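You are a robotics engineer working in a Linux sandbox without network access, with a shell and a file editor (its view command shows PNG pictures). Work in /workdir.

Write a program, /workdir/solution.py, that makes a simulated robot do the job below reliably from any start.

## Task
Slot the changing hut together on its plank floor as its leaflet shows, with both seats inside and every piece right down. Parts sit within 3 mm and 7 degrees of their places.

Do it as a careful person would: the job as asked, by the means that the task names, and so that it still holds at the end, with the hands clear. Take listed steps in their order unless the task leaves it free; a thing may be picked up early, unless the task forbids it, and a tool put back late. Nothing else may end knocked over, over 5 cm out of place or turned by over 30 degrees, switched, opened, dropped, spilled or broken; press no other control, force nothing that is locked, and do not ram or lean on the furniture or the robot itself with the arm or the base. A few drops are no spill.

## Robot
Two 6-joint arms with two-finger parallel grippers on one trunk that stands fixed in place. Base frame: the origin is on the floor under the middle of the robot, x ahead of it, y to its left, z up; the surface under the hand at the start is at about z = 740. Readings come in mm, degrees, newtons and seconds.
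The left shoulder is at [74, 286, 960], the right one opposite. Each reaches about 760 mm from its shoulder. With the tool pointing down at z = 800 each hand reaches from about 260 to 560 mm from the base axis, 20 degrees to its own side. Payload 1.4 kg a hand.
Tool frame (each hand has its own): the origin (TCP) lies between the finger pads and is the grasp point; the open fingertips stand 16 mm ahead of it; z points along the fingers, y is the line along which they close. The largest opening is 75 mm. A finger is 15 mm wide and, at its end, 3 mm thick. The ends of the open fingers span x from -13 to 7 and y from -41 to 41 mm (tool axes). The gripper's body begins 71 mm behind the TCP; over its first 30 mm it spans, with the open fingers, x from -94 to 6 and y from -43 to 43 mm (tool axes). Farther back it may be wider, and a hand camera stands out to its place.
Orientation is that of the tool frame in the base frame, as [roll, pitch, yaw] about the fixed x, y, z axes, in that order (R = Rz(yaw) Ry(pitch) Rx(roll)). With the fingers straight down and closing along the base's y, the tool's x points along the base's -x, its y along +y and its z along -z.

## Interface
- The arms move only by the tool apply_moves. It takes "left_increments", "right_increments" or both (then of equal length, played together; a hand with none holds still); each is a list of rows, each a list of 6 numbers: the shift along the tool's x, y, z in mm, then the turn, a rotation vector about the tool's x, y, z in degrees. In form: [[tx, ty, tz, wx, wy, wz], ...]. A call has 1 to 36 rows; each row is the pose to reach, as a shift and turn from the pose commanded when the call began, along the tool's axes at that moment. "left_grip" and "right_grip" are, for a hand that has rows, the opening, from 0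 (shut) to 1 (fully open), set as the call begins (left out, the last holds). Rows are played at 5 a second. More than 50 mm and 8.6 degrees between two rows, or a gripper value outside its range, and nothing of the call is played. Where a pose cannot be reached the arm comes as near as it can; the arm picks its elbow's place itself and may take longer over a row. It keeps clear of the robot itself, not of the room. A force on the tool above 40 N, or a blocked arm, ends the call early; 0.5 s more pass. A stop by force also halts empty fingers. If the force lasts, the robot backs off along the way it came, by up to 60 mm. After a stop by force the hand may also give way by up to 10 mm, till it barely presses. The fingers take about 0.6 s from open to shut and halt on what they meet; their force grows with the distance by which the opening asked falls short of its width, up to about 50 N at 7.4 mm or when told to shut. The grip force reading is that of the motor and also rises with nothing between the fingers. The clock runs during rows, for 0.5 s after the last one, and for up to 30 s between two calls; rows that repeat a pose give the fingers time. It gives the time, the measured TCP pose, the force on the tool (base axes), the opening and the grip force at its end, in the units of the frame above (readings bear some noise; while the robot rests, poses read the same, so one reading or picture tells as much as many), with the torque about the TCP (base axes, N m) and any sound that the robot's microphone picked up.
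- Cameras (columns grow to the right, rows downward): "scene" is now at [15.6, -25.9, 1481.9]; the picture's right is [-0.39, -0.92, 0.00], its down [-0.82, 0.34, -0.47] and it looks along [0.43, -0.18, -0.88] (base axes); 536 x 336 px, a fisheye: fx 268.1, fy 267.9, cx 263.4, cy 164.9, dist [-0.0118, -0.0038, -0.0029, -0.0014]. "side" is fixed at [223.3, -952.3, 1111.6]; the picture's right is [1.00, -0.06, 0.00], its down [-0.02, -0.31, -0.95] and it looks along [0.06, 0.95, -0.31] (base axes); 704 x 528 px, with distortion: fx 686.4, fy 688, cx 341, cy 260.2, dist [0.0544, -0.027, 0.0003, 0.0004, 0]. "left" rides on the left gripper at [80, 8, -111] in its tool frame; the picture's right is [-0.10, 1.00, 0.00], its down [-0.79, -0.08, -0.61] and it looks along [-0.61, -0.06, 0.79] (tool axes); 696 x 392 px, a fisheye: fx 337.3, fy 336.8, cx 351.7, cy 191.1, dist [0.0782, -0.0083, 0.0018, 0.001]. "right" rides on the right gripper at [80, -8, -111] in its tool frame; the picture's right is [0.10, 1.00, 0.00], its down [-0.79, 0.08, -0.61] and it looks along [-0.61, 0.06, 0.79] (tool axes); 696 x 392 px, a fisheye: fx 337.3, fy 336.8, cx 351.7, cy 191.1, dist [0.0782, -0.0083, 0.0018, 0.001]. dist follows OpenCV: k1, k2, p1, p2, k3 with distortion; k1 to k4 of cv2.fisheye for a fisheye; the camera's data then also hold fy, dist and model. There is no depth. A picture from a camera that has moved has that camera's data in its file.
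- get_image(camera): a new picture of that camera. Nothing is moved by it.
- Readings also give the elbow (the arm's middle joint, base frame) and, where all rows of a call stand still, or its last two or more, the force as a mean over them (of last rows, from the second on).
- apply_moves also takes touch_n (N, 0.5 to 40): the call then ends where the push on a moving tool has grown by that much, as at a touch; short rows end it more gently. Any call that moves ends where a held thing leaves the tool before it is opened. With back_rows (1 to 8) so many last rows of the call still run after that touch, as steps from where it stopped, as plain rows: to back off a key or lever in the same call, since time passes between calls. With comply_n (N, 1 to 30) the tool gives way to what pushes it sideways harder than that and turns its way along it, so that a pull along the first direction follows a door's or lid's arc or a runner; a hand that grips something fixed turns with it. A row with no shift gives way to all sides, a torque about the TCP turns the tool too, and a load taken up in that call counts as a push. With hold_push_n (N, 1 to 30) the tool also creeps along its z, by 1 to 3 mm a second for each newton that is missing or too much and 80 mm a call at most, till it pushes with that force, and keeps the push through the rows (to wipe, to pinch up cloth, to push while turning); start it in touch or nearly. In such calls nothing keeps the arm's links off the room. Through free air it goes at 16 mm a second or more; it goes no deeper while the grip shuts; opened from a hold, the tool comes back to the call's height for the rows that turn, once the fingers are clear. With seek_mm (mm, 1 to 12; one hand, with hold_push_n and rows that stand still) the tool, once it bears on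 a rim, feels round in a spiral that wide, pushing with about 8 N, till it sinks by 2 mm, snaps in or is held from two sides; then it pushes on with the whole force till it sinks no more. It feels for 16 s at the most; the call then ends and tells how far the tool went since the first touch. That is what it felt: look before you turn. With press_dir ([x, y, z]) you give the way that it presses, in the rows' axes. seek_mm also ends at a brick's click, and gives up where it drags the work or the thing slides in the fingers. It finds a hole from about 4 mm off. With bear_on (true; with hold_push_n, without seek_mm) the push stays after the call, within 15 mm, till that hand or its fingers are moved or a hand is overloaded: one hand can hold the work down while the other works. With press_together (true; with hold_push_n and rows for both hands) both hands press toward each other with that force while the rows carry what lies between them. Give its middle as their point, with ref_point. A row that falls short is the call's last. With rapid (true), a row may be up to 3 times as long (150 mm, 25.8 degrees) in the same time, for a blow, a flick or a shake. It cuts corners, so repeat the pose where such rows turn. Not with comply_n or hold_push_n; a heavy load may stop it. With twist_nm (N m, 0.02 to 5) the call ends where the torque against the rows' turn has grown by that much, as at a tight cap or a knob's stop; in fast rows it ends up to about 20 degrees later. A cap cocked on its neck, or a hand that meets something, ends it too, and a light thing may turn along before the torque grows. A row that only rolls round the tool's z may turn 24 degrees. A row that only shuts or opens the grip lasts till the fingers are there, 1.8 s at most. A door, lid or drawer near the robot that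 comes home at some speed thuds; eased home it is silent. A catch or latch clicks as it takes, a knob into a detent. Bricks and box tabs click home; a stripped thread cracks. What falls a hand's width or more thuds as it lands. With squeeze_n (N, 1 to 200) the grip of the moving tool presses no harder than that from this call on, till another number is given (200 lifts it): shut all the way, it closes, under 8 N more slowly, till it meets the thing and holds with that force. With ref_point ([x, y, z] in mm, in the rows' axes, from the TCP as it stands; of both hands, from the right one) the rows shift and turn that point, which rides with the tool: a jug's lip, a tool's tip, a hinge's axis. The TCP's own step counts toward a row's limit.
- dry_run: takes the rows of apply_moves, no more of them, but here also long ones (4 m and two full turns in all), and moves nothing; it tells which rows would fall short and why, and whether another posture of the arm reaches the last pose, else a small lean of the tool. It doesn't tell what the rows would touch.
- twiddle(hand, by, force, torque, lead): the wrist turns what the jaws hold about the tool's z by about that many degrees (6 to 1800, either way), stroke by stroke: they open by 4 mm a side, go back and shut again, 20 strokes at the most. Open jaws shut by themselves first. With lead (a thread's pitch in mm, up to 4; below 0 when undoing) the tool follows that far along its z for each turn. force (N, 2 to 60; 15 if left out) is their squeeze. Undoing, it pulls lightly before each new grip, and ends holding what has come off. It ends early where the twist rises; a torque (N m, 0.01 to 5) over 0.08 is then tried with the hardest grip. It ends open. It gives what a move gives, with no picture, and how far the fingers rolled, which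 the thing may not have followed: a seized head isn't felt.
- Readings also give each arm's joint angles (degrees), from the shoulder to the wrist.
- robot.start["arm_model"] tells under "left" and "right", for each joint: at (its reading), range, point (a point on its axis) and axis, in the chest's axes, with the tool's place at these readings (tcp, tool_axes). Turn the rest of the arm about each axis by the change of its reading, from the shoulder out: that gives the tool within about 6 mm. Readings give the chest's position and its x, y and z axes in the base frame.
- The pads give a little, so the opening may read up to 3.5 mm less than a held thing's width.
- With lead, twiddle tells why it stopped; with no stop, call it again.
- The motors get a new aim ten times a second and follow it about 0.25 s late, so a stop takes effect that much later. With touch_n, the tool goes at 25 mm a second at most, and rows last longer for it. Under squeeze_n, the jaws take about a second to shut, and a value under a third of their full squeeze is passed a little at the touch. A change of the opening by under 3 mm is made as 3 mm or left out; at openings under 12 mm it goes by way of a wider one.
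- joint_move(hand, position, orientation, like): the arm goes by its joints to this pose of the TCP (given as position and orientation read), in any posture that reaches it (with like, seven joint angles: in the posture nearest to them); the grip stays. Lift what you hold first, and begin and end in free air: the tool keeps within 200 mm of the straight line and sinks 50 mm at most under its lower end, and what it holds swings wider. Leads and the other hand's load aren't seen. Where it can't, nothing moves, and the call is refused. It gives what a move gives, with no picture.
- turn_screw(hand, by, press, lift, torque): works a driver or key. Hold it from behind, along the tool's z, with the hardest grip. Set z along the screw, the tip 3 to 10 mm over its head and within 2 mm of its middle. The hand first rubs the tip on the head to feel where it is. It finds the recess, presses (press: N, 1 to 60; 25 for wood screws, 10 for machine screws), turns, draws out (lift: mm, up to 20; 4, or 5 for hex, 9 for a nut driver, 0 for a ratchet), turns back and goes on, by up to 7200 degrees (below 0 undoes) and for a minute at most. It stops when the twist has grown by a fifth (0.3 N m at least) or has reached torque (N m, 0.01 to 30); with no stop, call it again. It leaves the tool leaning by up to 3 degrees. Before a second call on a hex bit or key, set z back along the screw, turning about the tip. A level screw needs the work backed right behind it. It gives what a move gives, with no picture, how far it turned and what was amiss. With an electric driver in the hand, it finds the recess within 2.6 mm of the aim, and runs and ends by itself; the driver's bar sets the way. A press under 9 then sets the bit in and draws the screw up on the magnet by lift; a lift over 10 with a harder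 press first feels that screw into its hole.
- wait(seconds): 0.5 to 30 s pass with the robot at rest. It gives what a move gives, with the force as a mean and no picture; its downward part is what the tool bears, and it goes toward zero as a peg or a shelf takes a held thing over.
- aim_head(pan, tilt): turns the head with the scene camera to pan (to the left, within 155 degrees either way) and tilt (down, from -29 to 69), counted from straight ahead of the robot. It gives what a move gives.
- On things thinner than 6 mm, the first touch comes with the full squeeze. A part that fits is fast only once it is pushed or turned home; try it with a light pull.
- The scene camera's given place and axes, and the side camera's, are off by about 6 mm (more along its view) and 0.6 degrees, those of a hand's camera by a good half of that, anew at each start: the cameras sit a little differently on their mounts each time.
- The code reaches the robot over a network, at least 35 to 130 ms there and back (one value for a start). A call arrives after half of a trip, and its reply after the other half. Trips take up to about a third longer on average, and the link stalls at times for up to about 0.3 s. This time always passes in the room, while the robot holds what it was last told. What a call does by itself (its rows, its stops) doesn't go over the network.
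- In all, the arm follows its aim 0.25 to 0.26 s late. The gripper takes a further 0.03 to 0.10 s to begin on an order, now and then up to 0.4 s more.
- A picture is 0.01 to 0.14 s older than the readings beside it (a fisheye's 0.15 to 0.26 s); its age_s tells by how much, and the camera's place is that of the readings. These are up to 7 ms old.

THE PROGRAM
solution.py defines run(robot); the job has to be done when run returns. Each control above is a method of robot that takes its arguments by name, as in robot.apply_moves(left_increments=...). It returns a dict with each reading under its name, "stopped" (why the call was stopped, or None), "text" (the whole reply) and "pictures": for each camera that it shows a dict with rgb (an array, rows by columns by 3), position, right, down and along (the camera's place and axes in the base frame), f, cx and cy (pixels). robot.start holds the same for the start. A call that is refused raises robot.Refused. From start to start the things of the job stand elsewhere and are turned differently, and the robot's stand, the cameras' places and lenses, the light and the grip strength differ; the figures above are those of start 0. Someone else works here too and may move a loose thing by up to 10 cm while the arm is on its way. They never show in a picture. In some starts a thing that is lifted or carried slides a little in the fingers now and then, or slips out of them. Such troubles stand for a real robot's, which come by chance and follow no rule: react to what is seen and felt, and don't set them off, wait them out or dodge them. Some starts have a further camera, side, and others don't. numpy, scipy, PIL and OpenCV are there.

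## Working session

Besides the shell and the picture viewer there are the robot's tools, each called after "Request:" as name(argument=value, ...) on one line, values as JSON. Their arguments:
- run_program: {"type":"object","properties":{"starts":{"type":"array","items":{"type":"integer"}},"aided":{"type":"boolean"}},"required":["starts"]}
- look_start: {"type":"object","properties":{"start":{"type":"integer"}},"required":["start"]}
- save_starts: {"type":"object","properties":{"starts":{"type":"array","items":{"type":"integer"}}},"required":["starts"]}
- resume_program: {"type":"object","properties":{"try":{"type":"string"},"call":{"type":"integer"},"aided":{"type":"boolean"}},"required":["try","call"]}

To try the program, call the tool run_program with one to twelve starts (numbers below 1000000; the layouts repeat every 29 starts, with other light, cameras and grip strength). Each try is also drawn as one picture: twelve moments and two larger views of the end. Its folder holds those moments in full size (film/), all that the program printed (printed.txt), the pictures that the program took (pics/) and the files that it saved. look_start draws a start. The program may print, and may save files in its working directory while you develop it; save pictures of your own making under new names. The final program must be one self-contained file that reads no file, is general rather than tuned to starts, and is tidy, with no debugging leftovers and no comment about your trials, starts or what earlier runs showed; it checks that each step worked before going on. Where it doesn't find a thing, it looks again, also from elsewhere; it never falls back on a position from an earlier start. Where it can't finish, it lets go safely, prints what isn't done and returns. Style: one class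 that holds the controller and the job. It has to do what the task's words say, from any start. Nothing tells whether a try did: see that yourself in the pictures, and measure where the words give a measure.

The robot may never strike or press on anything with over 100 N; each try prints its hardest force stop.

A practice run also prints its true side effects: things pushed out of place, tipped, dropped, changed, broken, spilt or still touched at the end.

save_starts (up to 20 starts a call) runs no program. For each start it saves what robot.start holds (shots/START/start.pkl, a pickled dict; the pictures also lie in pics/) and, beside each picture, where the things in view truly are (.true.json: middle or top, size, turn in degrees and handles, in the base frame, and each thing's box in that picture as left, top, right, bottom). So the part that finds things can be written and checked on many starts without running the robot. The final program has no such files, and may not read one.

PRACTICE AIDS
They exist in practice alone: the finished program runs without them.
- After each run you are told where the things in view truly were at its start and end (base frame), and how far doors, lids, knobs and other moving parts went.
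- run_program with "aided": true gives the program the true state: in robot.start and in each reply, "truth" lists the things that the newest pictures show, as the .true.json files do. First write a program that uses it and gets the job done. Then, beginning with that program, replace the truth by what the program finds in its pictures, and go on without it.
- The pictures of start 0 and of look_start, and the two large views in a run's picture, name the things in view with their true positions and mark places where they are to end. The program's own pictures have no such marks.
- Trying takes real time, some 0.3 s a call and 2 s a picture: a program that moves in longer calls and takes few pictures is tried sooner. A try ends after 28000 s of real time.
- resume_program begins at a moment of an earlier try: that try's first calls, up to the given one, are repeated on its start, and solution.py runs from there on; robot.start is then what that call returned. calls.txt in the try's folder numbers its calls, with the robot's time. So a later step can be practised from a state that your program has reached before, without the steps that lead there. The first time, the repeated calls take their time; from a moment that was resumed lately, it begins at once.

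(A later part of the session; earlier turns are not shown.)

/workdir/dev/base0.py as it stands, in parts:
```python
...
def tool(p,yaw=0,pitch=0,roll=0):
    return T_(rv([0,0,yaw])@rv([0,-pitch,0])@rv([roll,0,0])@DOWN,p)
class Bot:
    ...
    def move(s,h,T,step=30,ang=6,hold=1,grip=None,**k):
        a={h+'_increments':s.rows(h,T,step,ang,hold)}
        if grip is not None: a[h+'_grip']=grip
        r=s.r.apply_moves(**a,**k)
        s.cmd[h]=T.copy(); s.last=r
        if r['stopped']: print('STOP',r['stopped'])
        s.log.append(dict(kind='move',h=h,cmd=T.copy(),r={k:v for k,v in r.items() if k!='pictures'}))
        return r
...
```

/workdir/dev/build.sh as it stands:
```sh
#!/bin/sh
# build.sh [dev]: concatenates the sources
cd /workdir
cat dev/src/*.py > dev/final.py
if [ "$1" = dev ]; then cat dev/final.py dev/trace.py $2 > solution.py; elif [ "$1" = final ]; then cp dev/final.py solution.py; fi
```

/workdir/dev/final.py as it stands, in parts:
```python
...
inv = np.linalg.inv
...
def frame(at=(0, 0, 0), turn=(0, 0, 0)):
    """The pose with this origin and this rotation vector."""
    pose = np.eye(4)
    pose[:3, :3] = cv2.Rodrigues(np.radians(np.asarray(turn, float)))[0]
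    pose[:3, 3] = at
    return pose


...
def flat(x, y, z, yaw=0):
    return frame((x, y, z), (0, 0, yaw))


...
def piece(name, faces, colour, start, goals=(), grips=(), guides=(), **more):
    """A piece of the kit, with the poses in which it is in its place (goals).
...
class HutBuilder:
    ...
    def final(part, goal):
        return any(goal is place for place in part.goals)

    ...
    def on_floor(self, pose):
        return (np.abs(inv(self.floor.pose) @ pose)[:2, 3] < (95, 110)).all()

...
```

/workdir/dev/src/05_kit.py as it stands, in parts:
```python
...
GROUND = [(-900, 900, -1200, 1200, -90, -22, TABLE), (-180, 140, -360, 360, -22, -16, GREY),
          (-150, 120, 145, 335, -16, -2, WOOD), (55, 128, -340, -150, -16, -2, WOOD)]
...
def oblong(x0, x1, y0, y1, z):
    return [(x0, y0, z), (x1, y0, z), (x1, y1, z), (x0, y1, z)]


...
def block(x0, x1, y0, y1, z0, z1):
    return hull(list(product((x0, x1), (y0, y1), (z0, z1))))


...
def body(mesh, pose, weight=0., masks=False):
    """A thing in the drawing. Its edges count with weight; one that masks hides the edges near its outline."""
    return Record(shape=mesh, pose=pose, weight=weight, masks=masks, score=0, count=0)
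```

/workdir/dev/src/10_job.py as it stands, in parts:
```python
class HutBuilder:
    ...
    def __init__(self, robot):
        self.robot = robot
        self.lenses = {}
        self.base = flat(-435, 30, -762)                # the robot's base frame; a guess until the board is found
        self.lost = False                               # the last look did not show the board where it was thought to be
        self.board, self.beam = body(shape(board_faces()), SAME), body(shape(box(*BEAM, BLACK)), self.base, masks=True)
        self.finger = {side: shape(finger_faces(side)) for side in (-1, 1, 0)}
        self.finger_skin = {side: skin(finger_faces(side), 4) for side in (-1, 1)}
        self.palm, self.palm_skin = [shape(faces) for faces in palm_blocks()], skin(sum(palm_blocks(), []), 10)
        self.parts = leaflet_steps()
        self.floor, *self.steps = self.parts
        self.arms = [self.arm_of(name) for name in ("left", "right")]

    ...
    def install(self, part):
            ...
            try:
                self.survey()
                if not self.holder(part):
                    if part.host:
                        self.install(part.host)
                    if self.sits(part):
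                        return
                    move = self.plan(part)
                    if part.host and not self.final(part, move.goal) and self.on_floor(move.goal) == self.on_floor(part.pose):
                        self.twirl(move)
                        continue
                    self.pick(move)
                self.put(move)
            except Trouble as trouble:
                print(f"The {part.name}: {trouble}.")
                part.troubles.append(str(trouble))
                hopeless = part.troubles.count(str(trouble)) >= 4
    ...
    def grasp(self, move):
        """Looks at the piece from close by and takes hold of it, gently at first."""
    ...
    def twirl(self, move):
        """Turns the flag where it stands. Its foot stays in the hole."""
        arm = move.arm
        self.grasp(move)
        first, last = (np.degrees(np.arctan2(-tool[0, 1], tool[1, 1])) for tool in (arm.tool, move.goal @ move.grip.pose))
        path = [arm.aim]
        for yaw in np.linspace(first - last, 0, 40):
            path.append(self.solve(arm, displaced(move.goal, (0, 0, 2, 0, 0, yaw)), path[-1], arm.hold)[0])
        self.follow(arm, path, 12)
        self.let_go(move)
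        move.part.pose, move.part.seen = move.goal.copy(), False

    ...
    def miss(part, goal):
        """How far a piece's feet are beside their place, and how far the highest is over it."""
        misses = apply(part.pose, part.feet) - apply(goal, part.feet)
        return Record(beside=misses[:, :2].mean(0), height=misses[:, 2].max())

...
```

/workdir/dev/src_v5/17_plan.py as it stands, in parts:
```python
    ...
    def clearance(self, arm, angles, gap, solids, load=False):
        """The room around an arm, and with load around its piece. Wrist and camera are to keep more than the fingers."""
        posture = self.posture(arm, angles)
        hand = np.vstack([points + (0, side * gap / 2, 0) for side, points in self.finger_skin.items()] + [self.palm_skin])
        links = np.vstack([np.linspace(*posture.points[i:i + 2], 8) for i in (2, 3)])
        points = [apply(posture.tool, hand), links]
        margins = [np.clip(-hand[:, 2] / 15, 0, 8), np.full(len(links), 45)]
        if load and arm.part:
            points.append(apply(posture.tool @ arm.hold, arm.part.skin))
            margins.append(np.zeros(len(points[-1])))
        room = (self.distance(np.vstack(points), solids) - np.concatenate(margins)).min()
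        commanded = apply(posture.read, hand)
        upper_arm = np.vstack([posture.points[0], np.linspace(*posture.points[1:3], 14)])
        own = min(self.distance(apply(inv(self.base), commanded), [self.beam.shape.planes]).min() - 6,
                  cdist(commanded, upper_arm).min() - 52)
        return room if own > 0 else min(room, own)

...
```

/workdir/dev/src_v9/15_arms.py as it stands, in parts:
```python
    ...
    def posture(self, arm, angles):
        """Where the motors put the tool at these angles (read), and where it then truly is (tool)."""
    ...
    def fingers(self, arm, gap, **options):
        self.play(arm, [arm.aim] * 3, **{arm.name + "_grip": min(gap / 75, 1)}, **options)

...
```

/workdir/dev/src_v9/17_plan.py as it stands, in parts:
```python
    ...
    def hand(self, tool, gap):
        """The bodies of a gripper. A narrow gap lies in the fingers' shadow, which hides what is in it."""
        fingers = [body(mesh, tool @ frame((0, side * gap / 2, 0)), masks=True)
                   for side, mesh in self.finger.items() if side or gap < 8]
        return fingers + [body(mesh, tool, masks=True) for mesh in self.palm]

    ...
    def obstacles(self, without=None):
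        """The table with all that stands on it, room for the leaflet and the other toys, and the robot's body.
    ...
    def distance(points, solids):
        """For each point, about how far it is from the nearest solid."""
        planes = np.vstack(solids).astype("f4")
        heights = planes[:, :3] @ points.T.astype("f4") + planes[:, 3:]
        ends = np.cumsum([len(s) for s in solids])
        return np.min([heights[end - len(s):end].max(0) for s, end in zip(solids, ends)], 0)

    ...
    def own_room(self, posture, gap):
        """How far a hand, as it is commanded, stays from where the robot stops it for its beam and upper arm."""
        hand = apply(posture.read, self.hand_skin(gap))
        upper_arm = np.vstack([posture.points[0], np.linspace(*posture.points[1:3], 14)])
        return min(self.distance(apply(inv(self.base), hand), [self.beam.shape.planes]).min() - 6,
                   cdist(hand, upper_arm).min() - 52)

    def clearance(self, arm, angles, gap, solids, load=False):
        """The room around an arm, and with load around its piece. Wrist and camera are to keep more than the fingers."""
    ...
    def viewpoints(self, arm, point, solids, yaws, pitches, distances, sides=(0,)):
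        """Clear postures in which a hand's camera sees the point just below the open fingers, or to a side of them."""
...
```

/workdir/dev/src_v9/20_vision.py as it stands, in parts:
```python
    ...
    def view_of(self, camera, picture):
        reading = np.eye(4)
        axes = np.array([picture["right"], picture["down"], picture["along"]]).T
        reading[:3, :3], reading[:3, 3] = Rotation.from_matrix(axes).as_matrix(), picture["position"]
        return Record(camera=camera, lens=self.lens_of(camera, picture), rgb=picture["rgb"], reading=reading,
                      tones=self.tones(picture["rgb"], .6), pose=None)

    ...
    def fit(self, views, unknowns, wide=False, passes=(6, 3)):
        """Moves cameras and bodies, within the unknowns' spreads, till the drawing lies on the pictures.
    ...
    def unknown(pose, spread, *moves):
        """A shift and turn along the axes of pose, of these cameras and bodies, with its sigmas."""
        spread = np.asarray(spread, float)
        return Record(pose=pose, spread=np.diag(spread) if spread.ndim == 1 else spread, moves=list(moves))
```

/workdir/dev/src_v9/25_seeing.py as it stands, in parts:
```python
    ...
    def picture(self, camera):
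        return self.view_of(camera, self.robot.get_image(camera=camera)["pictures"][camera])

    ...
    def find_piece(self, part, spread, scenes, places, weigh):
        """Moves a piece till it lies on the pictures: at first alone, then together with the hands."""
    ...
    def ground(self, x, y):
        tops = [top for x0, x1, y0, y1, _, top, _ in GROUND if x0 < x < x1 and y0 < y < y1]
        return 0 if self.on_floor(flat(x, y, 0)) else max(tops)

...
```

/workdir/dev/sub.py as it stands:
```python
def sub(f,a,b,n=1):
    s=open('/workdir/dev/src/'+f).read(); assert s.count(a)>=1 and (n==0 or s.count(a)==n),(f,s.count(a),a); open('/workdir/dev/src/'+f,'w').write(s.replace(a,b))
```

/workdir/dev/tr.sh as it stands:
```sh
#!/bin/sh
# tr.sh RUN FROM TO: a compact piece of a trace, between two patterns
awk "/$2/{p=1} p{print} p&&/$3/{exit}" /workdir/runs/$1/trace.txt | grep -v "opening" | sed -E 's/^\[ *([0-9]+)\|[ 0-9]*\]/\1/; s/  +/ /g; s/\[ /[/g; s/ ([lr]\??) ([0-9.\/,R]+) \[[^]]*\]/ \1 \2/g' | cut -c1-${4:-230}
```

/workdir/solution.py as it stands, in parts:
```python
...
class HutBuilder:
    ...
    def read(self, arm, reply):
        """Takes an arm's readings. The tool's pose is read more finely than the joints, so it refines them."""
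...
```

```bash
cd /workdir; dev/tr.sh 031_start117 "PLAN.*flag" "END" 215 | grep -v route | head -80
```

```text
1213 PLAN c3 flag left final=False cost 0.0 w6 from [-55.0 292.7 24.9] y-90 p29 r0 to [-55.0 288.7 25.0] y90 p27 r0 (8.0s)
1235 look#6 c7 l 0.90/671,0.95/84,R0.75/12 | 0.96/54 moved [0.1 -0.0 -0.1 -0.1 0.2 0.1] togoal [-0.1 0.0 -0.1 9.7 0.1 -179.7]
1238 glide c8 e102 off [-0.5 1.3 -0.7] F [-2.1 0.2 0.0]
1241 glide c9 e103 off [-1.2 2.5 -1.2] F [-1.7 0.2 0.3]
1243 glide c10 e101 off [-2.8 0.6 -3.1] F [-0.9 -0.3 -0.4]
1246 glide c11 e102 off [0.2 2.6 -0.1] F [2.3 -0.1 0.5]
1250 shut c12 gap 5.3
1252 shut c13 gap 5.0
1275 glide c19 e87 off [-2.6 1.4 -3.4] F [-3.2 2.2 -1.2]
1275 FIND flag
1282 look#21 c22 l 0.94/303,0.99/413,R0.83/175 | 0.77/35 moved [0.3 -0.3 -0.0 -0.7 4.1 -3.9] togoal [0.3 -0.3 -0.0 -0.7 4.1 -3.9]
1282 PLAN c22 flag right final=True cost 1.3 w6 from [-54.9 285.7 24.7] y85 p51 r2 to [29.9 1.5 151.0] y90 p47 r-0 (2.1s)
1298 look#25 c26 r 0.74/313,0.00/0,R0.00/0 | 1.00/59 moved [-0.0 0.3 -0.0 0.2 0.0 0.5] togoal [-282.3 -85.2 -136.1 -0.5 4.1 -3.3]
1301 glide c27 e59 off [-0.9 -1.1 -3.3] F [-1.5 -1.9 1.0]
1304 glide c28 e53 off [-1.1 -1.3 -1.9] F [3.5 3.2 0.1]
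1306 glide c29 e58 off [-0.3 -0.6 -5.1] F [4.3 3.9 -1.6]
1309 glide c30 e52 off [-1.9 -1.6 -2.1] F [-5.4 -4.0 -0.6]
1313 shut c31 gap 5.3
1314 shut c32 gap 5.0
1317 glide c34 e51 off [-1.0 -1.8 -6.7] F [4.8 4.6 -0.5] togoal [-280.9 -88.5 -114.7 -1.5 3.5 -3.4]
1322 vantage [-170.1 -36.1 101.1] y-55 p55 r0 (7.9s)
1339 look#37 c39 l 0.82/231,0.86/112 r 0.87/170,1.00/2 | 0.79/346 moved [0.4 0.3 -1.0 -0.2 -0.0 -0.2] togoal [1.9 -0.2 -48.5 -0.2 -2.3 0.0]
1339 look#38 c41 l 0.82/231,0.87/104,R0.61/195 r 0.87/175,1.00/2,R0.99/154 | 0.98/45 inhand [-3.4 -0.2 1.1 0.1 1.3 -0.1] togoal [1.9 0.6 28.5 -0.5 -1.9 -1.0]
1343 glide c42 e63 off [1.2 -1.2 -2.6] F [-0.9 0.1 -0.5] togoal [0.7 1.1 25.3 -0.1 -0.6 -0.2]
1346 glide c43 e69 off [0.2 -1.2 -2.7] F [-0.4 0.5 0.1] togoal [1.4 0.3 2.3 0.1 -0.5 -0.1]
1346 look#41 c45 l 0.80/230,0.88/104 r 0.87/136,0.00/0 | 0.70/417 moved [0.3 -0.3 -0.2 0.1 -0.0 0.1] togoal [1.9 -0.1 -48.5 -0.1 -2.3 0.1]
1346 look#42 c47 l 0.82/233,0.89/110,R0.62/189 r 0.88/144,0.00/0,R0.77/217 | 1.00/21 inhand [0.0 0.0 0.0 0.1 0.0 -0.1] togoal [-0.4 -0.3 2.4 0.2 -0.5 -0.0]
1352 look#44 c50 l 0.78/233,0.88/104 r 0.93/135,0.00/0 | 0.66/456 moved [-2.1 -0.3 -0.3 -0.1 -0.1 -0.3] togoal [2.0 -0.2 -48.5 -0.2 -2.4 -0.2]
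1352 look#45 c52 l 0.78/233,0.93/101,R0.63/193 r 0.93/138,0.00/0,R0.69/260 | 0.67/15 inhand [0.0 0.0 0.0 0.0 -0.0 -0.0] togoal [2.5 0.1 0.1 0.0 1.1 -0.1]
1352 centre
1357 look#47 c55 l 0.80/233,0.90/93 r 0.91/136,0.00/0 | 0.68/455 moved [0.2 0.2 -0.1 0.0 -0.0 -0.0] togoal [2.0 -0.2 -48.5 -0.2 -2.4 -0.2]
1357 look#48 c57 l 0.78/236,0.91/92,R0.63/190 r 0.89/143,0.00/0,R0.75/254 | 0.67/15 inhand [-0.0 0.0 0.0 0.0 -0.0 -0.0] togoal [2.1 -0.5 1.1 0.2 0.2 0.0]
1363 look#50 c60 l 0.78/233,0.88/105 r 0.91/141,0.00/0 | 0.67/457 moved [1.0 0.1 -0.1 -0.0 -0.1 0.0] togoal [2.1 -0.2 -48.5 -0.3 -2.5 -0.2]
1363 look#51 c62 l 0.75/226,0.92/110,R0.61/198 r 0.93/145,0.00/0,R0.77/243 | 0.88/17 inhand [-0.0 0.0 0.1 0.0 -0.0 -0.0] togoal [2.0 -0.6 2.3 0.2 0.0 0.2]
1372 glide c65 e63 off [-1.0 -1.2 -3.7] F [-3.5 0.5 -1.6]
1372 look#55 c67 l 0.77/230,0.92/101 r 0.88/154,1.00/6 | 0.77/365 moved [0.0 -0.0 0.4 0.0 -0.1 0.1] togoal [2.2 -0.2 -48.5 -0.2 -2.6 -0.1]
1372 look#56 c69 l 0.79/233,0.92/98,R0.64/186 r 0.88/154,0.70/10,R0.90/167 | 0.97/107 moved [-1.8 0.5 -1.3 0.3 2.5 -3.2] togoal [0.2 -0.0 0.6 0.5 2.6 -3.0]
1383 FIND flag
1390 look#60 c73 r 0.96/582,0.00/0,R0.91/238 | 0.98/55 moved [0.2 0.9 0.1 0.5 0.2 -1.1] togoal [0.2 0.0 0.7 1.0 2.8 -4.2]
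1390 TROUBLE The flag: it does not sit right.
1390 PLAN c73 flag right final=True cost 1.7 w6 from [30.0 -0.1 150.3] y87 p55 r-1 to [30.7 2.0 149.8] y90 p52 r0 (1.6s)
1399 look#63 c76 r 0.83/119,0.00/0,R0.84/154 | 0.98/60 moved [-0.1 0.1 -0.2 -0.8 0.0 0.5] togoal [0.2 0.2 0.5 0.3 2.9 -3.7]
1402 glide c77 e79 off [-0.2 0.3 0.2] F [1.7 -0.5 0.3]
1405 glide c78 e79 off [0.6 -1.1 0.4] F [-1.7 -0.2 -0.9]
1409 shut c79 gap 5.3
1410 shut c80 gap 4.5
1410 vantage [-206.6 -35.8 137.9] y-55 p40 r0 (7.8s)
1426 look#70 c84 l 0.97/231,0.94/162 r 0.86/116,0.00/0 | 0.57/423 moved [-0.4 -0.7 0.0 0.1 0.5 -0.6] togoal [1.8 -0.1 -48.5 -0.1 -2.1 -0.7]
1426 look#71 c86 l 0.97/235,0.92/176,R0.52/207 r 0.84/116,0.00/0,R0.59/210 | 1.00/26 inhand [-0.1 -0.2 0.1 0.0 -0.0 0.0] togoal [0.4 0.6 0.6 0.4 3.2 -4.0]
1426 centre
1434 look#73 c89 l 0.99/243,0.95/167 r 0.93/126,0.00/0 | 0.58/488 moved [1.6 -0.1 0.0 -0.2 -0.3 0.1] togoal [2.0 -0.2 -48.5 -0.2 -2.4 -0.6]
1434 look#74 c91 l 1.00/242,0.91/171,R0.49/208 r 0.94/132,0.00/0,R0.64/269 | 1.00/27 inhand [-0.1 0.0 0.1 0.0 -0.0 0.0] togoal [1.3 -0.8 0.8 -0.0 0.2 3.4]
1441 look#76 c94 l 0.98/231,0.91/177 r 0.93/123,0.00/0 | 0.59/465 moved [-0.6 0.1 -0.1 0.1 0.2 -0.2] togoal [1.9 -0.2 -48.5 -0.2 -2.3 -0.8]
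1441 look#77 c96 l 0.99/223,0.97/172,R0.46/200 r 0.90/124,0.00/0,R0.68/250 | 0.71/28 inhand [-0.0 0.0 0.1 0.0 -0.0 -0.0] togoal [1.0 -0.6 0.8 -0.4 0.5 1.9]
1448 look#79 c99 l 0.97/218,0.91/168 r 0.93/121,0.00/0 | 0.60/463 moved [-1.3 0.0 -0.2 -0.0 0.0 -0.0] togoal [1.9 -0.2 -48.5 -0.2 -2.2 -0.8]
1448 look#80 c101 l 0.99/231,0.95/165,R0.49/204 r 0.91/128,0.00/0,R0.70/261 | 0.89/27 inhand [-0.0 -0.0 0.1 0.0 -0.0 0.0] togoal [0.9 -0.1 0.8 -0.0 0.3 1.0]
1454 look#82 c104 l 0.99/238,0.92/172 r 0.90/123,0.00/0 | 0.58/479 moved [-0.3 -0.1 -0.0 0.0 -0.0 0.0] togoal [1.9 -0.2 -48.5 -0.2 -2.3 -0.8]
1454 look#83 c106 l 1.00/236,0.89/177,R0.48/205 r 0.91/129,0.00/0,R0.68/264 | 1.00/25 inhand [-0.1 -0.0 0.1 0.0 -0.0 0.0] togoal [0.7 -0.2 0.7 -0.2 0.3 0.8]
1460 look#85 c109 l 0.99/235,0.89/166 r 0.94/121,0.00/0 | 0.58/460 moved [1.3 -0.1 0.2 0.1 0.1 -0.0] togoal [1.9 -0.1 -48.5 -0.1 -2.2 -0.8]
1460 look#86 c111 l 0.99/241,0.92/164,R0.50/206 r 0.92/126,0.00/0,R0.69/245 | 0.88/26 inhand [-0.1 0.0 0.1 -0.0 -0.0 0.0] togoal [0.9 -0.2 0.7 -0.3 0.5 0.2]
1468 glide c114 e64 off [0.5 -1.2 -3.4] F [1.3 -0.1 -0.3]
1468 look#90 c116 l 1.00/235,0.93/176 r 0.89/133,0.00/2 | 0.78/357 moved [-0.7 0.3 0.2 0.0 -0.3 0.4] togoal [2.1 -0.1 -48.5 -0.1 -2.5 -0.4]
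1468 look#91 c118 l 0.99/238,0.87/175,R0.63/203 r 0.90/136,0.00/2,R0.95/145 | 0.90/105 moved [-1.2 0.5 -0.4 0.9 1.8 1.0] togoal [0.5 -0.1 0.0 0.6 2.3 1.2]
1478 FIND flag
1484 look#95 c122 r 0.97/519,1.00/1,R0.90/218 | 0.93/41 moved [0.2 1.1 0.0 0.2 0.3 -0.8] togoal [0.2 -0.0 0.1 0.8 2.6 0.4]
1484 DONE flag 271 floor [1.2 0.8 0.0 0.0 0.0 0.0]
```

View /workdir/runs/031_start117/film.png

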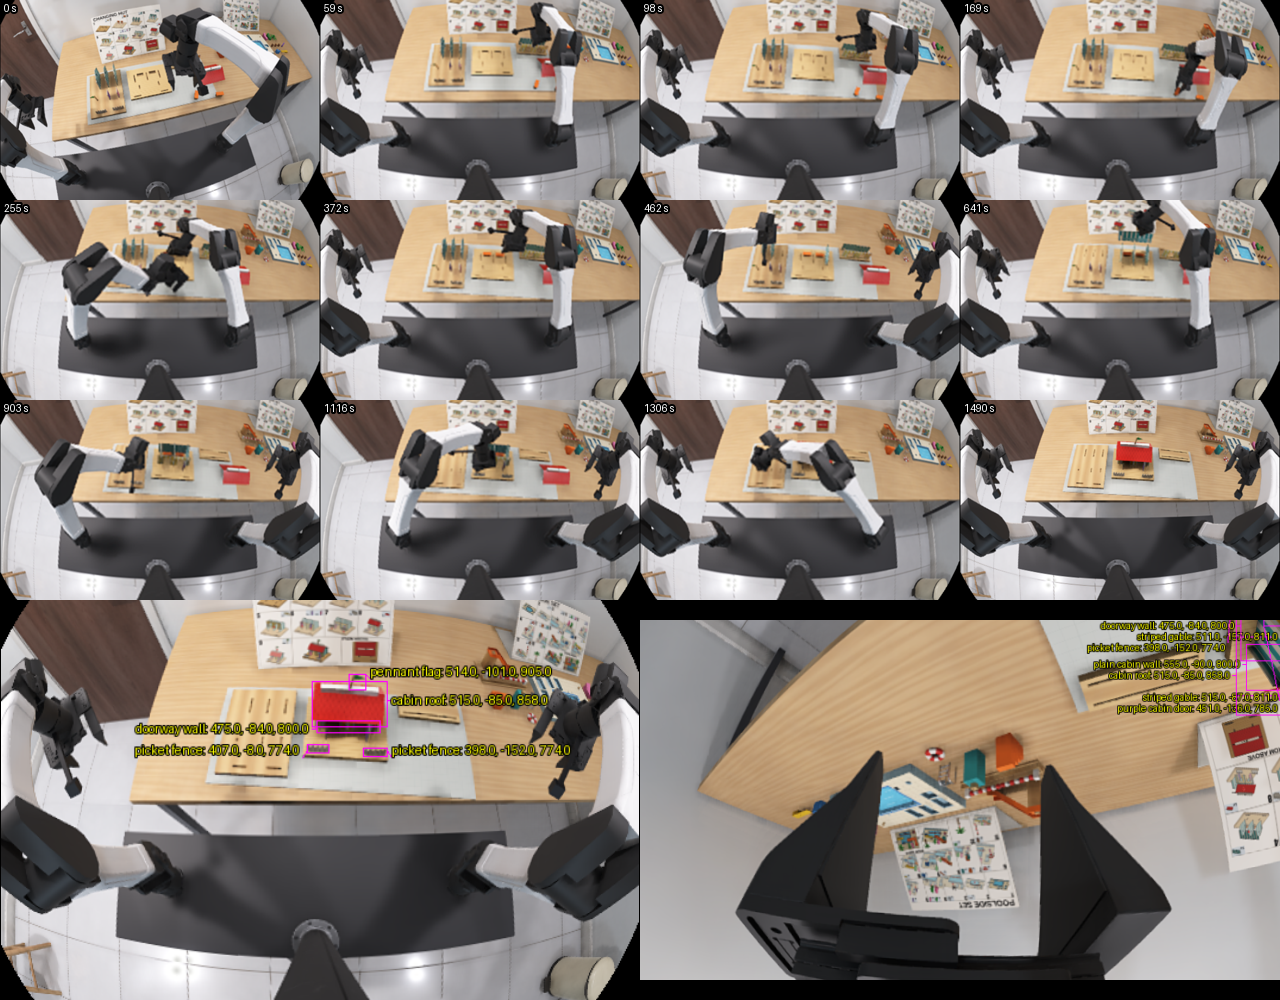

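```bash
cd /workdir; awk 'length>122{print FILENAME":"FNR": "length}' dev/src/*.py; cat dev/src/05_kit.py | sed -n 1,136p; sed -n 196,210p dev/src/05_kit.py
```

```text
dev/src/05_kit.py:164: 125
dev/src/10_job.py:90: 126
dev/src/15_arms.py:19: 125
dev/src/17_plan.py:30: 123
dev/src/17_plan.py:43: 123
dev/src/17_plan.py:61: 123
dev/src/17_plan.py:97: 126
dev/src/17_plan.py:240: 128
dev/src/25_seeing.py:74: 127
dev/src/25_seeing.py:210: 124

# ------------------------------------------------------------------ shapes

WOOD, PLANK, SEAM, TABLE = (210, 170, 110), (215, 180, 115), (165, 130, 80), (205, 160, 105)
GREY, CREAM, WHITE, BLACK = (190, 193, 188), (220, 208, 182), (228, 222, 215), (42, 42, 42)
TEAL, YELLOW, NAVY, GREEN = (45, 145, 128), (245, 180, 30), (28, 38, 50), (45, 110, 40)
PINK, PURPLE, RED, ORANGE = (215, 95, 135), (130, 70, 170), (195, 38, 32), (240, 115, 40)
SLOT_WALL, SLOT_BED, DOWEL = (60, 42, 22), (110, 88, 55), (180, 130, 80)
PALETTE = [WOOD, TABLE, GREY, CREAM, BLACK, TEAL, YELLOW, GREEN, PINK, PURPLE, RED, ORANGE]

GROUND = [(-900, 900, -1200, 1200, -90, -22, TABLE), (-180, 140, -360, 360, -22, -16, GREY),
          (-150, 120, 145, 335, -16, -2, WOOD), (55, 128, -340, -150, -16, -2, WOOD)]
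BEAM = (-80, 161, -435, 435, 790, 860)              # the robot's shoulder beam, shoulders and mast, in its base frame
TRUNK = [BEAM, (20, 105, 255, 345, 860, 1000), (20, 105, -345, -255, 860, 1000), (-120, 15, -75, 75, 860, 1600)]


def face(corners, colour, outward):
    """A convex face. With no colour it is an opening in what was drawn before."""
    corners = np.array(corners, float)
    normal = np.cross(corners, np.roll(corners, -1, 0)).sum(0)
    if norm(normal) < 1e-6:
        return []
    if normal @ outward < 0:
        corners, normal = corners[::-1], -normal
    return [(corners, normal / norm(normal), colour)]


def tube(ring, other, colour, sign=1):
    """The faces between two convex rings; with sign -1 they are seen from inside."""
    ring, other = np.array(ring, float), np.array(other, float)
    middle = (ring.mean(0) + other.mean(0)) / 2
    quads = [np.array([ring[i - 1], ring[i], other[i], other[i - 1]]) for i in range(len(ring))]
    return [f for quad in quads for f in face(quad, colour, sign * (quad.mean(0) - middle))]


def solid(ring, other, colour):
    along = np.mean(other, 0) - np.mean(ring, 0)
    return tube(ring, other, colour) + face(ring, colour, -along) + face(other, colour, along)


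def oblong(x0, x1, y0, y1, z):
    return [(x0, y0, z), (x1, y0, z), (x1, y1, z), (x0, y1, z)]


def box(x0, x1, y0, y1, z0, z1, colour):
    return solid(oblong(x0, x1, y0, y1, z0), oblong(x0, x1, y0, y1, z1), colour)


def circle(x, y, z, radius, count=16):
    return [(x + radius * np.cos(a), y + radius * np.sin(a), z) for a in np.arange(count) * 2 * np.pi / count]


def pit(mouth, throat, depth):
    """A blind hole whose mouth narrows to its throat."""
    bed = np.array(throat) * (1, 1, 0) + (0, 0, mouth[0][2] - depth)
    return (face(mouth, None, (0, 0, 1)) + tube(mouth, throat, WOOD, -1) + tube(throat, bed, SLOT_WALL, -1)
            + face(bed, SLOT_BED, (0, 0, 1)))


def slot(x, y, z, size_x, size_y, lead=1.2, depth=11):
    a, b = size_x / 2, size_y / 2
    return pit(oblong(x - a - lead, x + a + lead, y - b - lead, y + b + lead, z),
               oblong(x - a, x + a, y - b, y + b, z - 2), depth)


def round_hole(x, y, z, radius, depth):
    return pit(circle(x, y, z, radius + 1.2), circle(x, y, z - 2, radius), depth)


def plate(bottom, top, colours, rim, stripe=1000):
    """A 3 mm plate in the x-z plane, from the right halves of its lower and upper outline."""
    bottom, top = (np.array([(-x, z) for x, z in half[::-1]] + half, float) for half in (bottom, top))
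    cuts = [x for x in (np.arange(-9, 9) + .5) * stripe if abs(x) < top[-1, 0]]
    cuts = np.unique(np.round(np.r_[bottom[:, 0], top[:, 0], cuts], 3))
    faces = []
    for a, b in zip(cuts, cuts[1:]):
        corners = [(x, np.interp(x + inward, *line.T)) for x, inward, line in
                   ((a, 1e-4, bottom), (b, -1e-4, bottom), (b, -1e-4, top), (a, 1e-4, top))]
        colour = colours[round((a + b) / 2 / stripe) % len(colours)]
        for side in (-1, 1):
            faces += face([(x, 1.5 * side, z) for x, z in corners], colour, (0, side, 0))
    outline = np.vstack([bottom, top[::-1]])
    for (x0, z0), (x1, z1) in zip(outline, np.roll(outline, -1, 0)):
        faces += face([(x0, -1.5, z0), (x1, -1.5, z1), (x1, 1.5, z1), (x0, 1.5, z0)], rim, (z1 - z0, 0, x0 - x1))
    return faces


def painted(corners, colour, layer):
    """A patch of paint on both sides of a plate; corners are (x, z, ...)."""
    return [f for side in (-1, 1)
            for f in face([(c[0], side * (1.5 + .02 * layer), c[1]) for c in corners], colour, (0, side, 0))]


def porthole(z, radius, ring):
    return painted(circle(0, z, 0, ring), CREAM, 1) + painted(circle(0, z, 0, radius), NAVY, 2)


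def tab(half, width):
    return [(half - 2, -10), (half, -7), (half, 0), (width, 0)]


def gable_faces():
    top = [(0, 108), (36, 83.1), (38.2, 72), (38.2, 38), (41.8, 38), (41.8, 72), (44, 77.5), (52, 72)]
    return plate(tab(25, 52), top, (CREAM, TEAL), CREAM, 10.4) + porthole(70, 8.2, 11)


def wall_faces(colours, doorway):
    notch = [(-4.5, 0), (-1.9, 7), (-1.9, 38), (1.9, 38), (1.9, 7), (4.5, 0)]
    bottom = notch[3:] + doorway + [(70 + x, z) for x, z in notch] + [(83, 0)]
    return plate(bottom, [(83, 76)], colours, CREAM, 10.4)


def door_faces(colour):
    return (plate(tab(11, 16), [(16, 56)], (colour,), CREAM) + porthole(42, 6, 8)
            + painted(oblong(-12, 12, 4, 25.5, 0), CREAM, 1) + painted(oblong(-11.2, 11.2, 4.8, 24.7, 0), colour, 2))


def fence_faces():
    top = [(x + dx, z) for x in (0, 12, 24) for dx, z in ((-4, 19), (-4, 28), (0, 34), (4, 28), (4, 19))]
    return plate(tab(18, 28), top[2:-1], (CREAM,), CREAM)


def seat_faces():
    return box(-18, 18, -8, 8, 0, 24, WOOD) + box(-23, 23, -10, 10, 24, 28, ORANGE)


def roof_faces():
    faces = box(-75, 75, -7, 7, 45, 61, WHITE) + round_hole(0, 0, 61, 3.3, 14)
    for side in (-1, 1):
        section = [(0, 42.5), (side * 61.3, 0), (side * 63, 2.5), (0, 46.1)]
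        faces += solid([(-88, y, z) for y, z in section], [(88, y, z) for y, z in section], RED)
        end = [(0, 42.5), (-26, 24.5), (26, 24.5)]
        faces += solid([(side * 73, y, z) for y, z in end], [(side * 76, y, z) for y, z in end], RED)
    return faces


def shape(faces):
    """Faces packed for drawing."""
    rims = [(c[:, None] + (np.roll(c, -1, 0) - c)[:, None] * np.arange(4)[:, None] / 4).reshape(-1, 3)
            for c, _, _ in faces]
    return Record(rims=np.vstack(rims), starts=np.cumsum([0] + [len(r) for r in rims]),
                  normals=np.array([n for _, n, _ in faces]), opening=[c is None for _, _, c in faces],
                  colours=np.array([c or BLACK for _, _, c in faces], float), planes=hull(np.vstack(rims)))


def body(mesh, pose, weight=0., masks=False):
    """A thing in the drawing. Its edges count with weight; one that masks hides the edges near its outline."""
    return Record(shape=mesh, pose=pose, weight=weight, masks=masks, score=0, count=0)
```

```bash
cd /workdir; sed -n 1,121p dev/src/20_vision.py; python3 -m pyflakes dev/final.py 2>&1 | head
```

```text
    # ------------------------------------------------------------ pictures

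    def lens_of(self, camera, picture):
        """A camera's optics, with four rays for each pixel."""
        if camera not in self.lenses:
            height, width = picture["rgb"].shape[:2]
            lens = Record(poly=np.r_[np.asarray(picture["dist"])[3::-1], 1], size=(width, height),
                          focal=np.array([picture["f"], picture["fy"]]), centre=np.array([picture["cx"], picture["cy"]]))
            row, column = np.mgrid[:2 * height, :2 * width]
            pixels = np.stack([column / 2 - .25 + (row % 2 - .5) / 4, row / 2 - .25 - (column % 2 - .5) / 4], -1)
            rays = unproject(lens, pixels).astype("f4")
            lens.ray_x, lens.ray_y = rays[..., 0].copy(), rays[..., 1].copy()
            self.lenses[camera] = lens
        return self.lenses[camera]

    @staticmethod
    def tones(rgb, blur):
        """Brightness and two colour contrasts on a log scale, which light and shade shift but don't stretch."""
        logs = np.log(cv2.GaussianBlur(rgb.astype("f4"), (0, 0), blur) + 25)
        return logs @ np.array([[.33, 1, .5], [.33, -1, .5], [.33, 0, -1]], "f4")

    @staticmethod
    def slopes(tones):
        return np.stack([cv2.Sobel(tones, -1, 1, 0) / 8, cv2.Sobel(tones, -1, 0, 1) / 8], -1)

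    def view_of(self, camera, picture):
        reading = np.eye(4)
        axes = np.array([picture["right"], picture["down"], picture["along"]]).T
        reading[:3, :3], reading[:3, 3] = Rotation.from_matrix(axes).as_matrix(), picture["position"]
        return Record(camera=camera, lens=self.lens_of(camera, picture), rgb=picture["rgb"], reading=reading,
                      tones=self.tones(picture["rgb"], .6), pose=None)

    @staticmethod
    def render(lens, camera_pose, things):
        """Draws (shape, pose) pairs. Gives the picture and, for each ray, 1 / depth and the thing it meets."""
        nearness = np.zeros(lens.ray_x.shape, "f4")
        label = np.zeros(lens.ray_x.shape, "i2")
        colours, owners = [TABLE], [-1]
        to_camera = inv(camera_pose)
        for index, (mesh, pose) in enumerate(things):
            seen = to_camera @ pose
            rims, normals = apply(seen, mesh.rims), mesh.normals @ seen[:3, :3].T
            offsets = (normals * rims[mesh.starts[:-1]]).sum(1)
            pixels = 2 * project(lens, rims)
            low, high = (f.reduceat(pixels, mesh.starts[:-1]) for f in (np.minimum, np.maximum))
            margin = 3 + (high - low).max(1, keepdims=True) ** 2 / 8000
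            low, high = (np.clip(v, 0, 2 * np.array(lens.size)).astype(int) for v in (low - margin, high + margin))
            ahead = np.maximum.reduceat(rims[:, 2], mesh.starts[:-1]) > 5
            upness = mesh.normals @ pose[2, :3]
            shaded = mesh.colours * np.interp(upness, (-1, 0, 1), (.4, .55, 1))[:, None]
            for i in np.flatnonzero((offsets < -1e-3) & ahead & (high > low).all(1)):
                window = np.s_[low[i, 1]:high[i, 1], low[i, 0]:high[i, 0]]
                x, y = lens.ray_x[window], lens.ray_y[window]
                corners = rims[mesh.starts[i]:mesh.starts[i + 1]:4].tolist()
                a, b, c = (normals[i] / offsets[i]).tolist()
                near = a * x + b * y + c
                hit = near > (0 if mesh.opening[i] else nearness[window])
                for (px, py, pz), (qx, qy, qz) in zip(corners, corners[1:] + corners[:1]):
                    hit &= (py * qz - pz * qy) * x + (pz * qx - px * qz) * y <= py * qx - px * qy
                np.copyto(nearness[window], 0 if mesh.opening[i] else near, where=hit)
                np.copyto(label[window], len(colours), where=hit)
                colours.append(shaded[i])
                owners.append(index)
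        image = cv2.resize(np.array(colours).astype("u1")[label], lens.size, interpolation=cv2.INTER_AREA)
        return image, nearness, np.array(owners, "i1")[label]

    @staticmethod
    def profiles(tones, pixels, normals, reach):
        """The change of the tones across edges, from -reach to reach pixels."""
        steps = np.arange(-reach - .5, reach + 1)[None, :, None] * normals[:, None] + pixels[:, None]
        along = normals[:, None, ::-1] * (1, -1)
        lines = sum(cv2.remap(tones, (steps + shift * along).astype("f4"), None, cv2.INTER_LINEAR,
                              borderMode=cv2.BORDER_REPLICATE) for shift in (-1, 0, 1))
        return np.diff(lines, axis=1) / 3

    def edges(self, view, bodies):
        """Points on the drawn edges of the bodies that have a weight, each with the profile it should show."""
        image, nearness, owner = self.render(view.lens, view.pose, [(b.shape, b.pose) for b in bodies])
        tones = self.tones(image, 1.0)
        slopes = self.slopes(tones)
        xx, xy, yy = (cv2.GaussianBlur((slopes[..., i] * slopes[..., j]).sum(2), (0, 0), 1.0)
                      for i, j in ((0, 0), (0, 1), (1, 1)))
        strength = np.sqrt((slopes ** 2).sum((2, 3)))
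        straight = np.hypot(xx - yy, 2 * xy) > .6 * (xx + yy)
        height, width = strength.shape
        cells = (strength * straight)[:height // 4 * 4, :width // 4 * 4].reshape(height // 4, 4, -1, 4)
        cells = cells.swapaxes(1, 2).reshape(height // 4, -1, 16)
        row, column = np.nonzero(cells.max(2) > .02)
        best = cells[row, column].argmax(1)
        row, column = 4 * row + best // 4, 4 * column + best % 4
        keep = (row > 4) & (row < height - 5) & (column > 4) & (column < width - 5)
        row, column = row[keep], column[keep]
        angle = np.arctan2(2 * xy[row, column], (xx - yy)[row, column]) / 2
        normals = np.stack([np.cos(angle), np.sin(angle)], 1)
        dx, dy = np.rint(normals).astype(int).T
        keep = strength[row, column] >= np.maximum(strength[row + dy, column + dx], strength[row - dy, column - dx])
        rows, columns = (np.stack([2 * v[:, None] + offset.ravel() for v, offset in
                                   zip((row, column), np.mgrid[-2:4, -2:4])]))
        near, owners = nearness[rows, columns], owner[rows, columns]
        body = owners[np.arange(len(row)), near.argmax(1)]
        weights = np.array([b.weight for b in bodies] + [0])
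        masks = np.array([b.masks for b in bodies] + [False])
        masked = cv2.dilate(masks[owner[::2, ::2]].astype("u1"), np.ones((11, 11)))[row, column]
        keep &= (weights[body] > 0) & ((masked == 0) | masks[body])
        close = near > .97 * near.max(1, keepdims=True)
        keep &= ~(close & masks[owners] & (weights[owners] == 0)).any(1)        # where a finger meets its piece
        own = close & (owners == body[:, None])
        depth = own.sum(1) / ((near * own).sum(1) + 1e-9)
        pixels, normals, body = np.stack([column, row], 1)[keep].astype(float), normals[keep], body[keep]
        found = Record(body=body, pixels=pixels, normals=normals, weight=weights[body], image=image,
                       points=apply(view.pose, unproject(view.lens, pixels) * depth[keep, None]), expected=None)
        if len(body):
            found.expected = self.profiles(tones, pixels, normals, 3)
            found.slope = np.einsum("nij,nj->ni", slopes[row, column][keep], normals)
        return found

    def matches(self, view, pixels, normals, expected, reach):
        """For each edge and each shift across it: how well its profile fits there, and the exact shift."""
        windows = np.lib.stride_tricks.sliding_window_view(self.profiles(view.tones, pixels, normals, reach + 4), 7, 1)
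        expected = expected * np.hanning(11)[2:-2, None]
        size = norm(expected, axis=(1, 2))[:, None] + 1e-9
python3.13: No module named pyflakes
```

```bash
cd /workdir; cat > /tmp/e.py <<'EOF'
import sys
sys.path.insert(0,'dev')
from sub import sub
sub('10_job.py','''if part.host and not self.final(part, move.goal) and self.on_floor(move.goal) == self.on_floor(part.pose):''',
 '''if part.host and not self.on_floor(move.source) and not self.on_floor(move.goal):''')
sub('10_job.py','''        """Turns the flag where it stands. Its foot stays in the hole."""
        arm = move.arm
        self.grasp(move)
        first, last = (np.degrees(np.arctan2(-tool[0, 1], tool[1, 1])) for tool in (arm.tool, move.goal @ move.grip.pose))
        path = [arm.aim]
        for yaw in np.linspace(first - last, 0, 40):
''','''        """Turns the flag where it stands in its rack. Its foot stays in the hole."""
        self.grasp(move)
        arm, path = move.arm, [move.arm.aim]
        first, last = (np.arctan2(-tool[0, 1], tool[1, 1]) for tool in (arm.tool, move.goal @ move.grip.pose))
        for yaw in np.linspace(np.degrees(first - last), 0, 40):
''')
EOF
python3 /tmp/e.py; awk 'length>120{print FILENAME":"FNR": "length": "$0}' dev/src/*.py | cut -c9-
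```

```text
05_kit.py:164: 125:     rings = [oblong(back, 6, side * inner if side else -outer, (side or 1) * outer, z) for z, back, inner, outer in sections]
10_job.py:8: 121:         self.lost = False                               # the last look did not show the board where it was thought to be
10_job.py:348: 121:         """Centres a piece that has play along the ridge, or its host by it, aiming beyond by some of what was missed."""
15_arms.py:19: 125:         arm.mount = inv(self.posture(arm, arm.angles).read) @ self.base @ self.view_of(name, start["pictures"][name]).reading
17_plan.py:30: 123:         fixed = [block(*extent[:6]) + (0, 0, 0, 2) for extent in GROUND] + [leaflet, block(-400, 400, -900, -475, -22, 90)]
17_plan.py:43: 123:         return np.vstack([points + (0, side * gap / 2, 0) for side, points in self.finger_skin.items()] + [self.palm_skin])
17_plan.py:53: 121:         """The room around an arm, and with load around its piece. Wrist and camera are to keep more than the fingers."""
17_plan.py:61: 123:         room, own = (self.distance(np.vstack(points), solids) - np.concatenate(margins)).min(), self.own_room(posture, gap)
17_plan.py:97: 126:         touch = next((spare for spare in range(24, 72, 4) if self.clearance(arm, angles, grip.width + spare, solids) < 0), 72)
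17_plan.py:118: 122:         """The postures at one end of a move and their cost: how tilted and stretched they are, and how tight the room."""
17_plan.py:179: 122:         """A piece's next move: the first of a way whose moves are as easy as can be, with as little leeway as will do."""
17_plan.py:188: 122:         """A move to the piece's place or, with a lower limit for each further move, to a stop from which it can go on."""
17_plan.py:226: 122:         things = [(part.shape, pose)] + [(b.shape, b.pose) for b in near + self.hand(tool, move.grip.width) + [self.beam]]
17_plan.py:240: 128:         postures = self.viewpoints(watcher, point - (0, 0, drop), self.obstacles(part) + busy, inward * np.arange(-20, 131, 25),
20_vision.py:8: 121:                           focal=np.array([picture["f"], picture["fy"]]), centre=np.array([picture["cx"], picture["cy"]]))
25_seeing.py:74: 127:             self.find_piece(part, spread, [(view, bodies) for view in views], dict(zip((a.name for a in arms), places)), weigh)
25_seeing.py:206: 122:                 pose = flat(x, y, self.ground(x, y), np.degrees(np.arctan2(long[1], long[0]))) @ frame(-level * (1, 1, 0))
25_seeing.py:210: 124:                     self.fit([(view, others + [guess])], [self.unknown(guess.pose @ inv(lie), spread, guess)], True, (5, 3))
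25_seeing.py:234: 122:         for (yaws, scale), (arm, point) in product((([0, 30, -30, 60, -60], 1), ([70, -70, 50, -50, 15, -15], 3)), spots):
```

```bash
cd /workdir; cat > /tmp/e.py <<'EOF'
import sys
sys.path.insert(0,'dev')
from sub import sub
sub('05_kit.py','''    rings = [oblong(back, 6, side * inner if side else -outer, (side or 1) * outer, z) for z, back, inner, outer in sections]
''','''    rings = [oblong(back, 6, side * inner if side else -outer, (side or 1) * outer, z)
             for z, back, inner, outer in sections]
''')
sub('10_job.py','''        self.base = flat(-435, 30, -762)                # the robot's base frame; a guess until the board is found
        self.lost = False                               # the last look did not show the board where it was thought to be
''','''        self.base = flat(-435, 30, -762)    # the robot's base frame; a guess until the board is found
        self.lost = False                   # the last look did not show the board where it was thought to be
''')
sub('10_job.py','''"""Centres a piece that has play along the ridge, or its host by it, aiming beyond by some of what was missed."""''',
'''"""Centres a piece that has play along the ridge, or its host by it, aiming beyond by a share of the miss."""''')
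sub('15_arms.py','''        arm.mount = inv(self.posture(arm, arm.angles).read) @ self.base @ self.view_of(name, start["pictures"][name]).reading
''','''        camera = self.base @ self.view_of(name, start["pictures"][name]).reading
        arm.mount = inv(self.posture(arm, arm.angles).read) @ camera
''')
sub('17_plan.py','''        fixed = [block(*extent[:6]) + (0, 0, 0, 2) for extent in GROUND] + [leaflet, block(-400, 400, -900, -475, -22, 90)]
''','''        toys = block(-400, 400, -900, -475, -22, 90)
        fixed = [block(*extent[:6]) + (0, 0, 0, 2) for extent in GROUND] + [leaflet, toys]
''')
sub('17_plan.py','''        return np.vstack([points + (0, side * gap / 2, 0) for side, points in self.finger_skin.items()] + [self.palm_skin])
''','''        fingers = [points + (0, side * gap / 2, 0) for side, points in self.finger_skin.items()]
        return np.vstack(fingers + [self.palm_skin])
''')
sub('17_plan.py','''"""The room around an arm, and with load around its piece. Wrist and camera are to keep more than the fingers."""''',
'''"""The room around an arm, and with load around its piece. Wrist and camera need more than the fingers."""''')
sub('17_plan.py','''        room, own = (self.distance(np.vstack(points), solids) - np.concatenate(margins)).min(), self.own_room(posture, gap)
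''','''        room = (self.distance(np.vstack(points), solids) - np.concatenate(margins)).min()
        own = self.own_room(posture, gap)
''')
sub('17_plan.py','''        touch = next((spare for spare in range(24, 72, 4) if self.clearance(arm, angles, grip.width + spare, solids) < 0), 72)
        return grip.width + touch / 2
''','''        touching = (spare for spare in range(24, 72, 4) if self.clearance(arm, angles, grip.width + spare, solids) < 0)
        return grip.width + next(touching, 72) / 2
''')
sub('17_plan.py','''"""The postures at one end of a move and their cost: how tilted and stretched they are, and how tight the room."""''',
'''"""The postures at one end of a move and their cost: how tilted, stretched and hemmed in they are."""''')
sub('17_plan.py','''"""A piece's next move: the first of a way whose moves are as easy as can be, with as little leeway as will do."""''',
'''"""A piece's next move: the first of the easiest way to its place, with as little leeway as will do."""''')
sub('17_plan.py','''"""A move to the piece's place or, with a lower limit for each further move, to a stop from which it can go on."""''',
'''"""A move to the piece's place or, with a lower limit for each further move, to a stop on the way there."""''')
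sub('17_plan.py','''        things = [(part.shape, pose)] + [(b.shape, b.pose) for b in near + self.hand(tool, move.grip.width) + [self.beam]]
''','''        near += self.hand(tool, move.grip.width) + [self.beam]
        things = [(part.shape, pose)] + [(b.shape, b.pose) for b in near]
''')
sub('17_plan.py','''        postures = self.viewpoints(watcher, point - (0, 0, drop), self.obstacles(part) + busy, inward * np.arange(-20, 131, 25),
                                   (10, 25, 40, 55), np.add((210, 260, 320, 380), .8 * drop), (-.8, -.4, 0, .4, .8))
''','''        yaws, distances = inward * np.arange(-20, 131, 25), np.add((210, 260, 320, 380), .8 * drop)
        postures = self.viewpoints(watcher, point - (0, 0, drop), self.obstacles(part) + busy, yaws, (10, 25, 40, 55),
                                   distances, (-.8, -.4, 0, .4, .8))
''')
sub('20_vision.py','''                          focal=np.array([picture["f"], picture["fy"]]), centre=np.array([picture["cx"], picture["cy"]]))
''','''                          focal=np.r_[picture["f"], picture["fy"]], centre=np.r_[picture["cx"], picture["cy"]])
''')
sub('25_seeing.py','''            self.find_piece(part, spread, [(view, bodies) for view in views], dict(zip((a.name for a in arms), places)), weigh)
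''','''            named = {arm.name: place for arm, place in zip(arms, places)}
            self.find_piece(part, spread, [(view, bodies) for view in views], named, weigh)
''')
sub('25_seeing.py','''                pose = flat(x, y, self.ground(x, y), np.degrees(np.arctan2(long[1], long[0]))) @ frame(-level * (1, 1, 0))
                guess = body(part.shape, pose @ lie, 1)
''','''                pose = flat(x, y, self.ground(x, y), np.degrees(np.arctan2(long[1], long[0])))
                guess = body(part.shape, pose @ frame(-level * (1, 1, 0)) @ lie, 1)
''')
sub('25_seeing.py','''                    self.fit([(view, others + [guess])], [self.unknown(guess.pose @ inv(lie), spread, guess)], True, (5, 3))
''','''                    shift = self.unknown(guess.pose @ inv(lie), spread, guess)
                    self.fit([(view, others + [guess])], [shift], True, (5, 3))
''')
sub('25_seeing.py','''        for (yaws, scale), (arm, point) in product((([0, 30, -30, 60, -60], 1), ([70, -70, 50, -50, 15, -15], 3)), spots):
''','''        rounds = ([0, 30, -30, 60, -60], 1), ([70, -70, 50, -50, 15, -15], 3)
        for (yaws, scale), (arm, point) in product(rounds, spots):
''')
EOF
python3 /tmp/e.py; awk 'length>120{print FILENAME":"FNR": "length": "$0}' dev/src/*.py; dev/build.sh dev; time dev/mockall.sh 3 9
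```

```text
3: The hut is built. ['3'] sim 752 real 258 pics 116 []  hits 4
9: The hut is built. ['9'] sim 826 real 226 pics 125 []  hits 4
real	4m18.476s
user	8m0.609s
sys	0m1.073s
```

```bash
cd /workdir; grep HIT /tmp/mock/3/trace.txt /tmp/mock/9/trace.txt | cut -c1-160; rm -rf dev/src_v10; cp -r dev/src dev/src_v10; dev/build.sh dev; grep -c _START solution.py; python3 -c "import ast;ast.parse(open('solution.py').read())"; wc solution.py
```

```text
/tmp/mock/3/trace.txt:[  637| 228]   mock: HIT right -2.7 [ -19.4 -240.9   28.5] None
/tmp/mock/3/trace.txt:[  637| 228]   mock: HIT right -5.8 [ -19.7 -236.7   24.3] None
/tmp/mock/3/trace.txt:[  637| 228]   mock: HIT right -8.6 [ -19.9 -233.5   20.5] None
/tmp/mock/3/trace.txt:[  637| 228]   mock: HIT right -9.6 [ -20.1 -233.8   19.3] None
/tmp/mock/9/trace.txt:[  572| 170]   mock: HIT right -2.2 [-116.6  175.4   -6.2] None
/tmp/mock/9/trace.txt:[  678| 194]   mock: HIT right -2.9 [ -18.7 -247.1   27.4] None
/tmp/mock/9/trace.txt:[  678| 194]   mock: HIT right -6.5 [ -18.8 -246.2   22.3] None
/tmp/mock/9/trace.txt:[  678| 194]   mock: HIT right -8.3 [ -18.9 -246.1   19.8] None
0
  1858  12701 101215 solution.py
```

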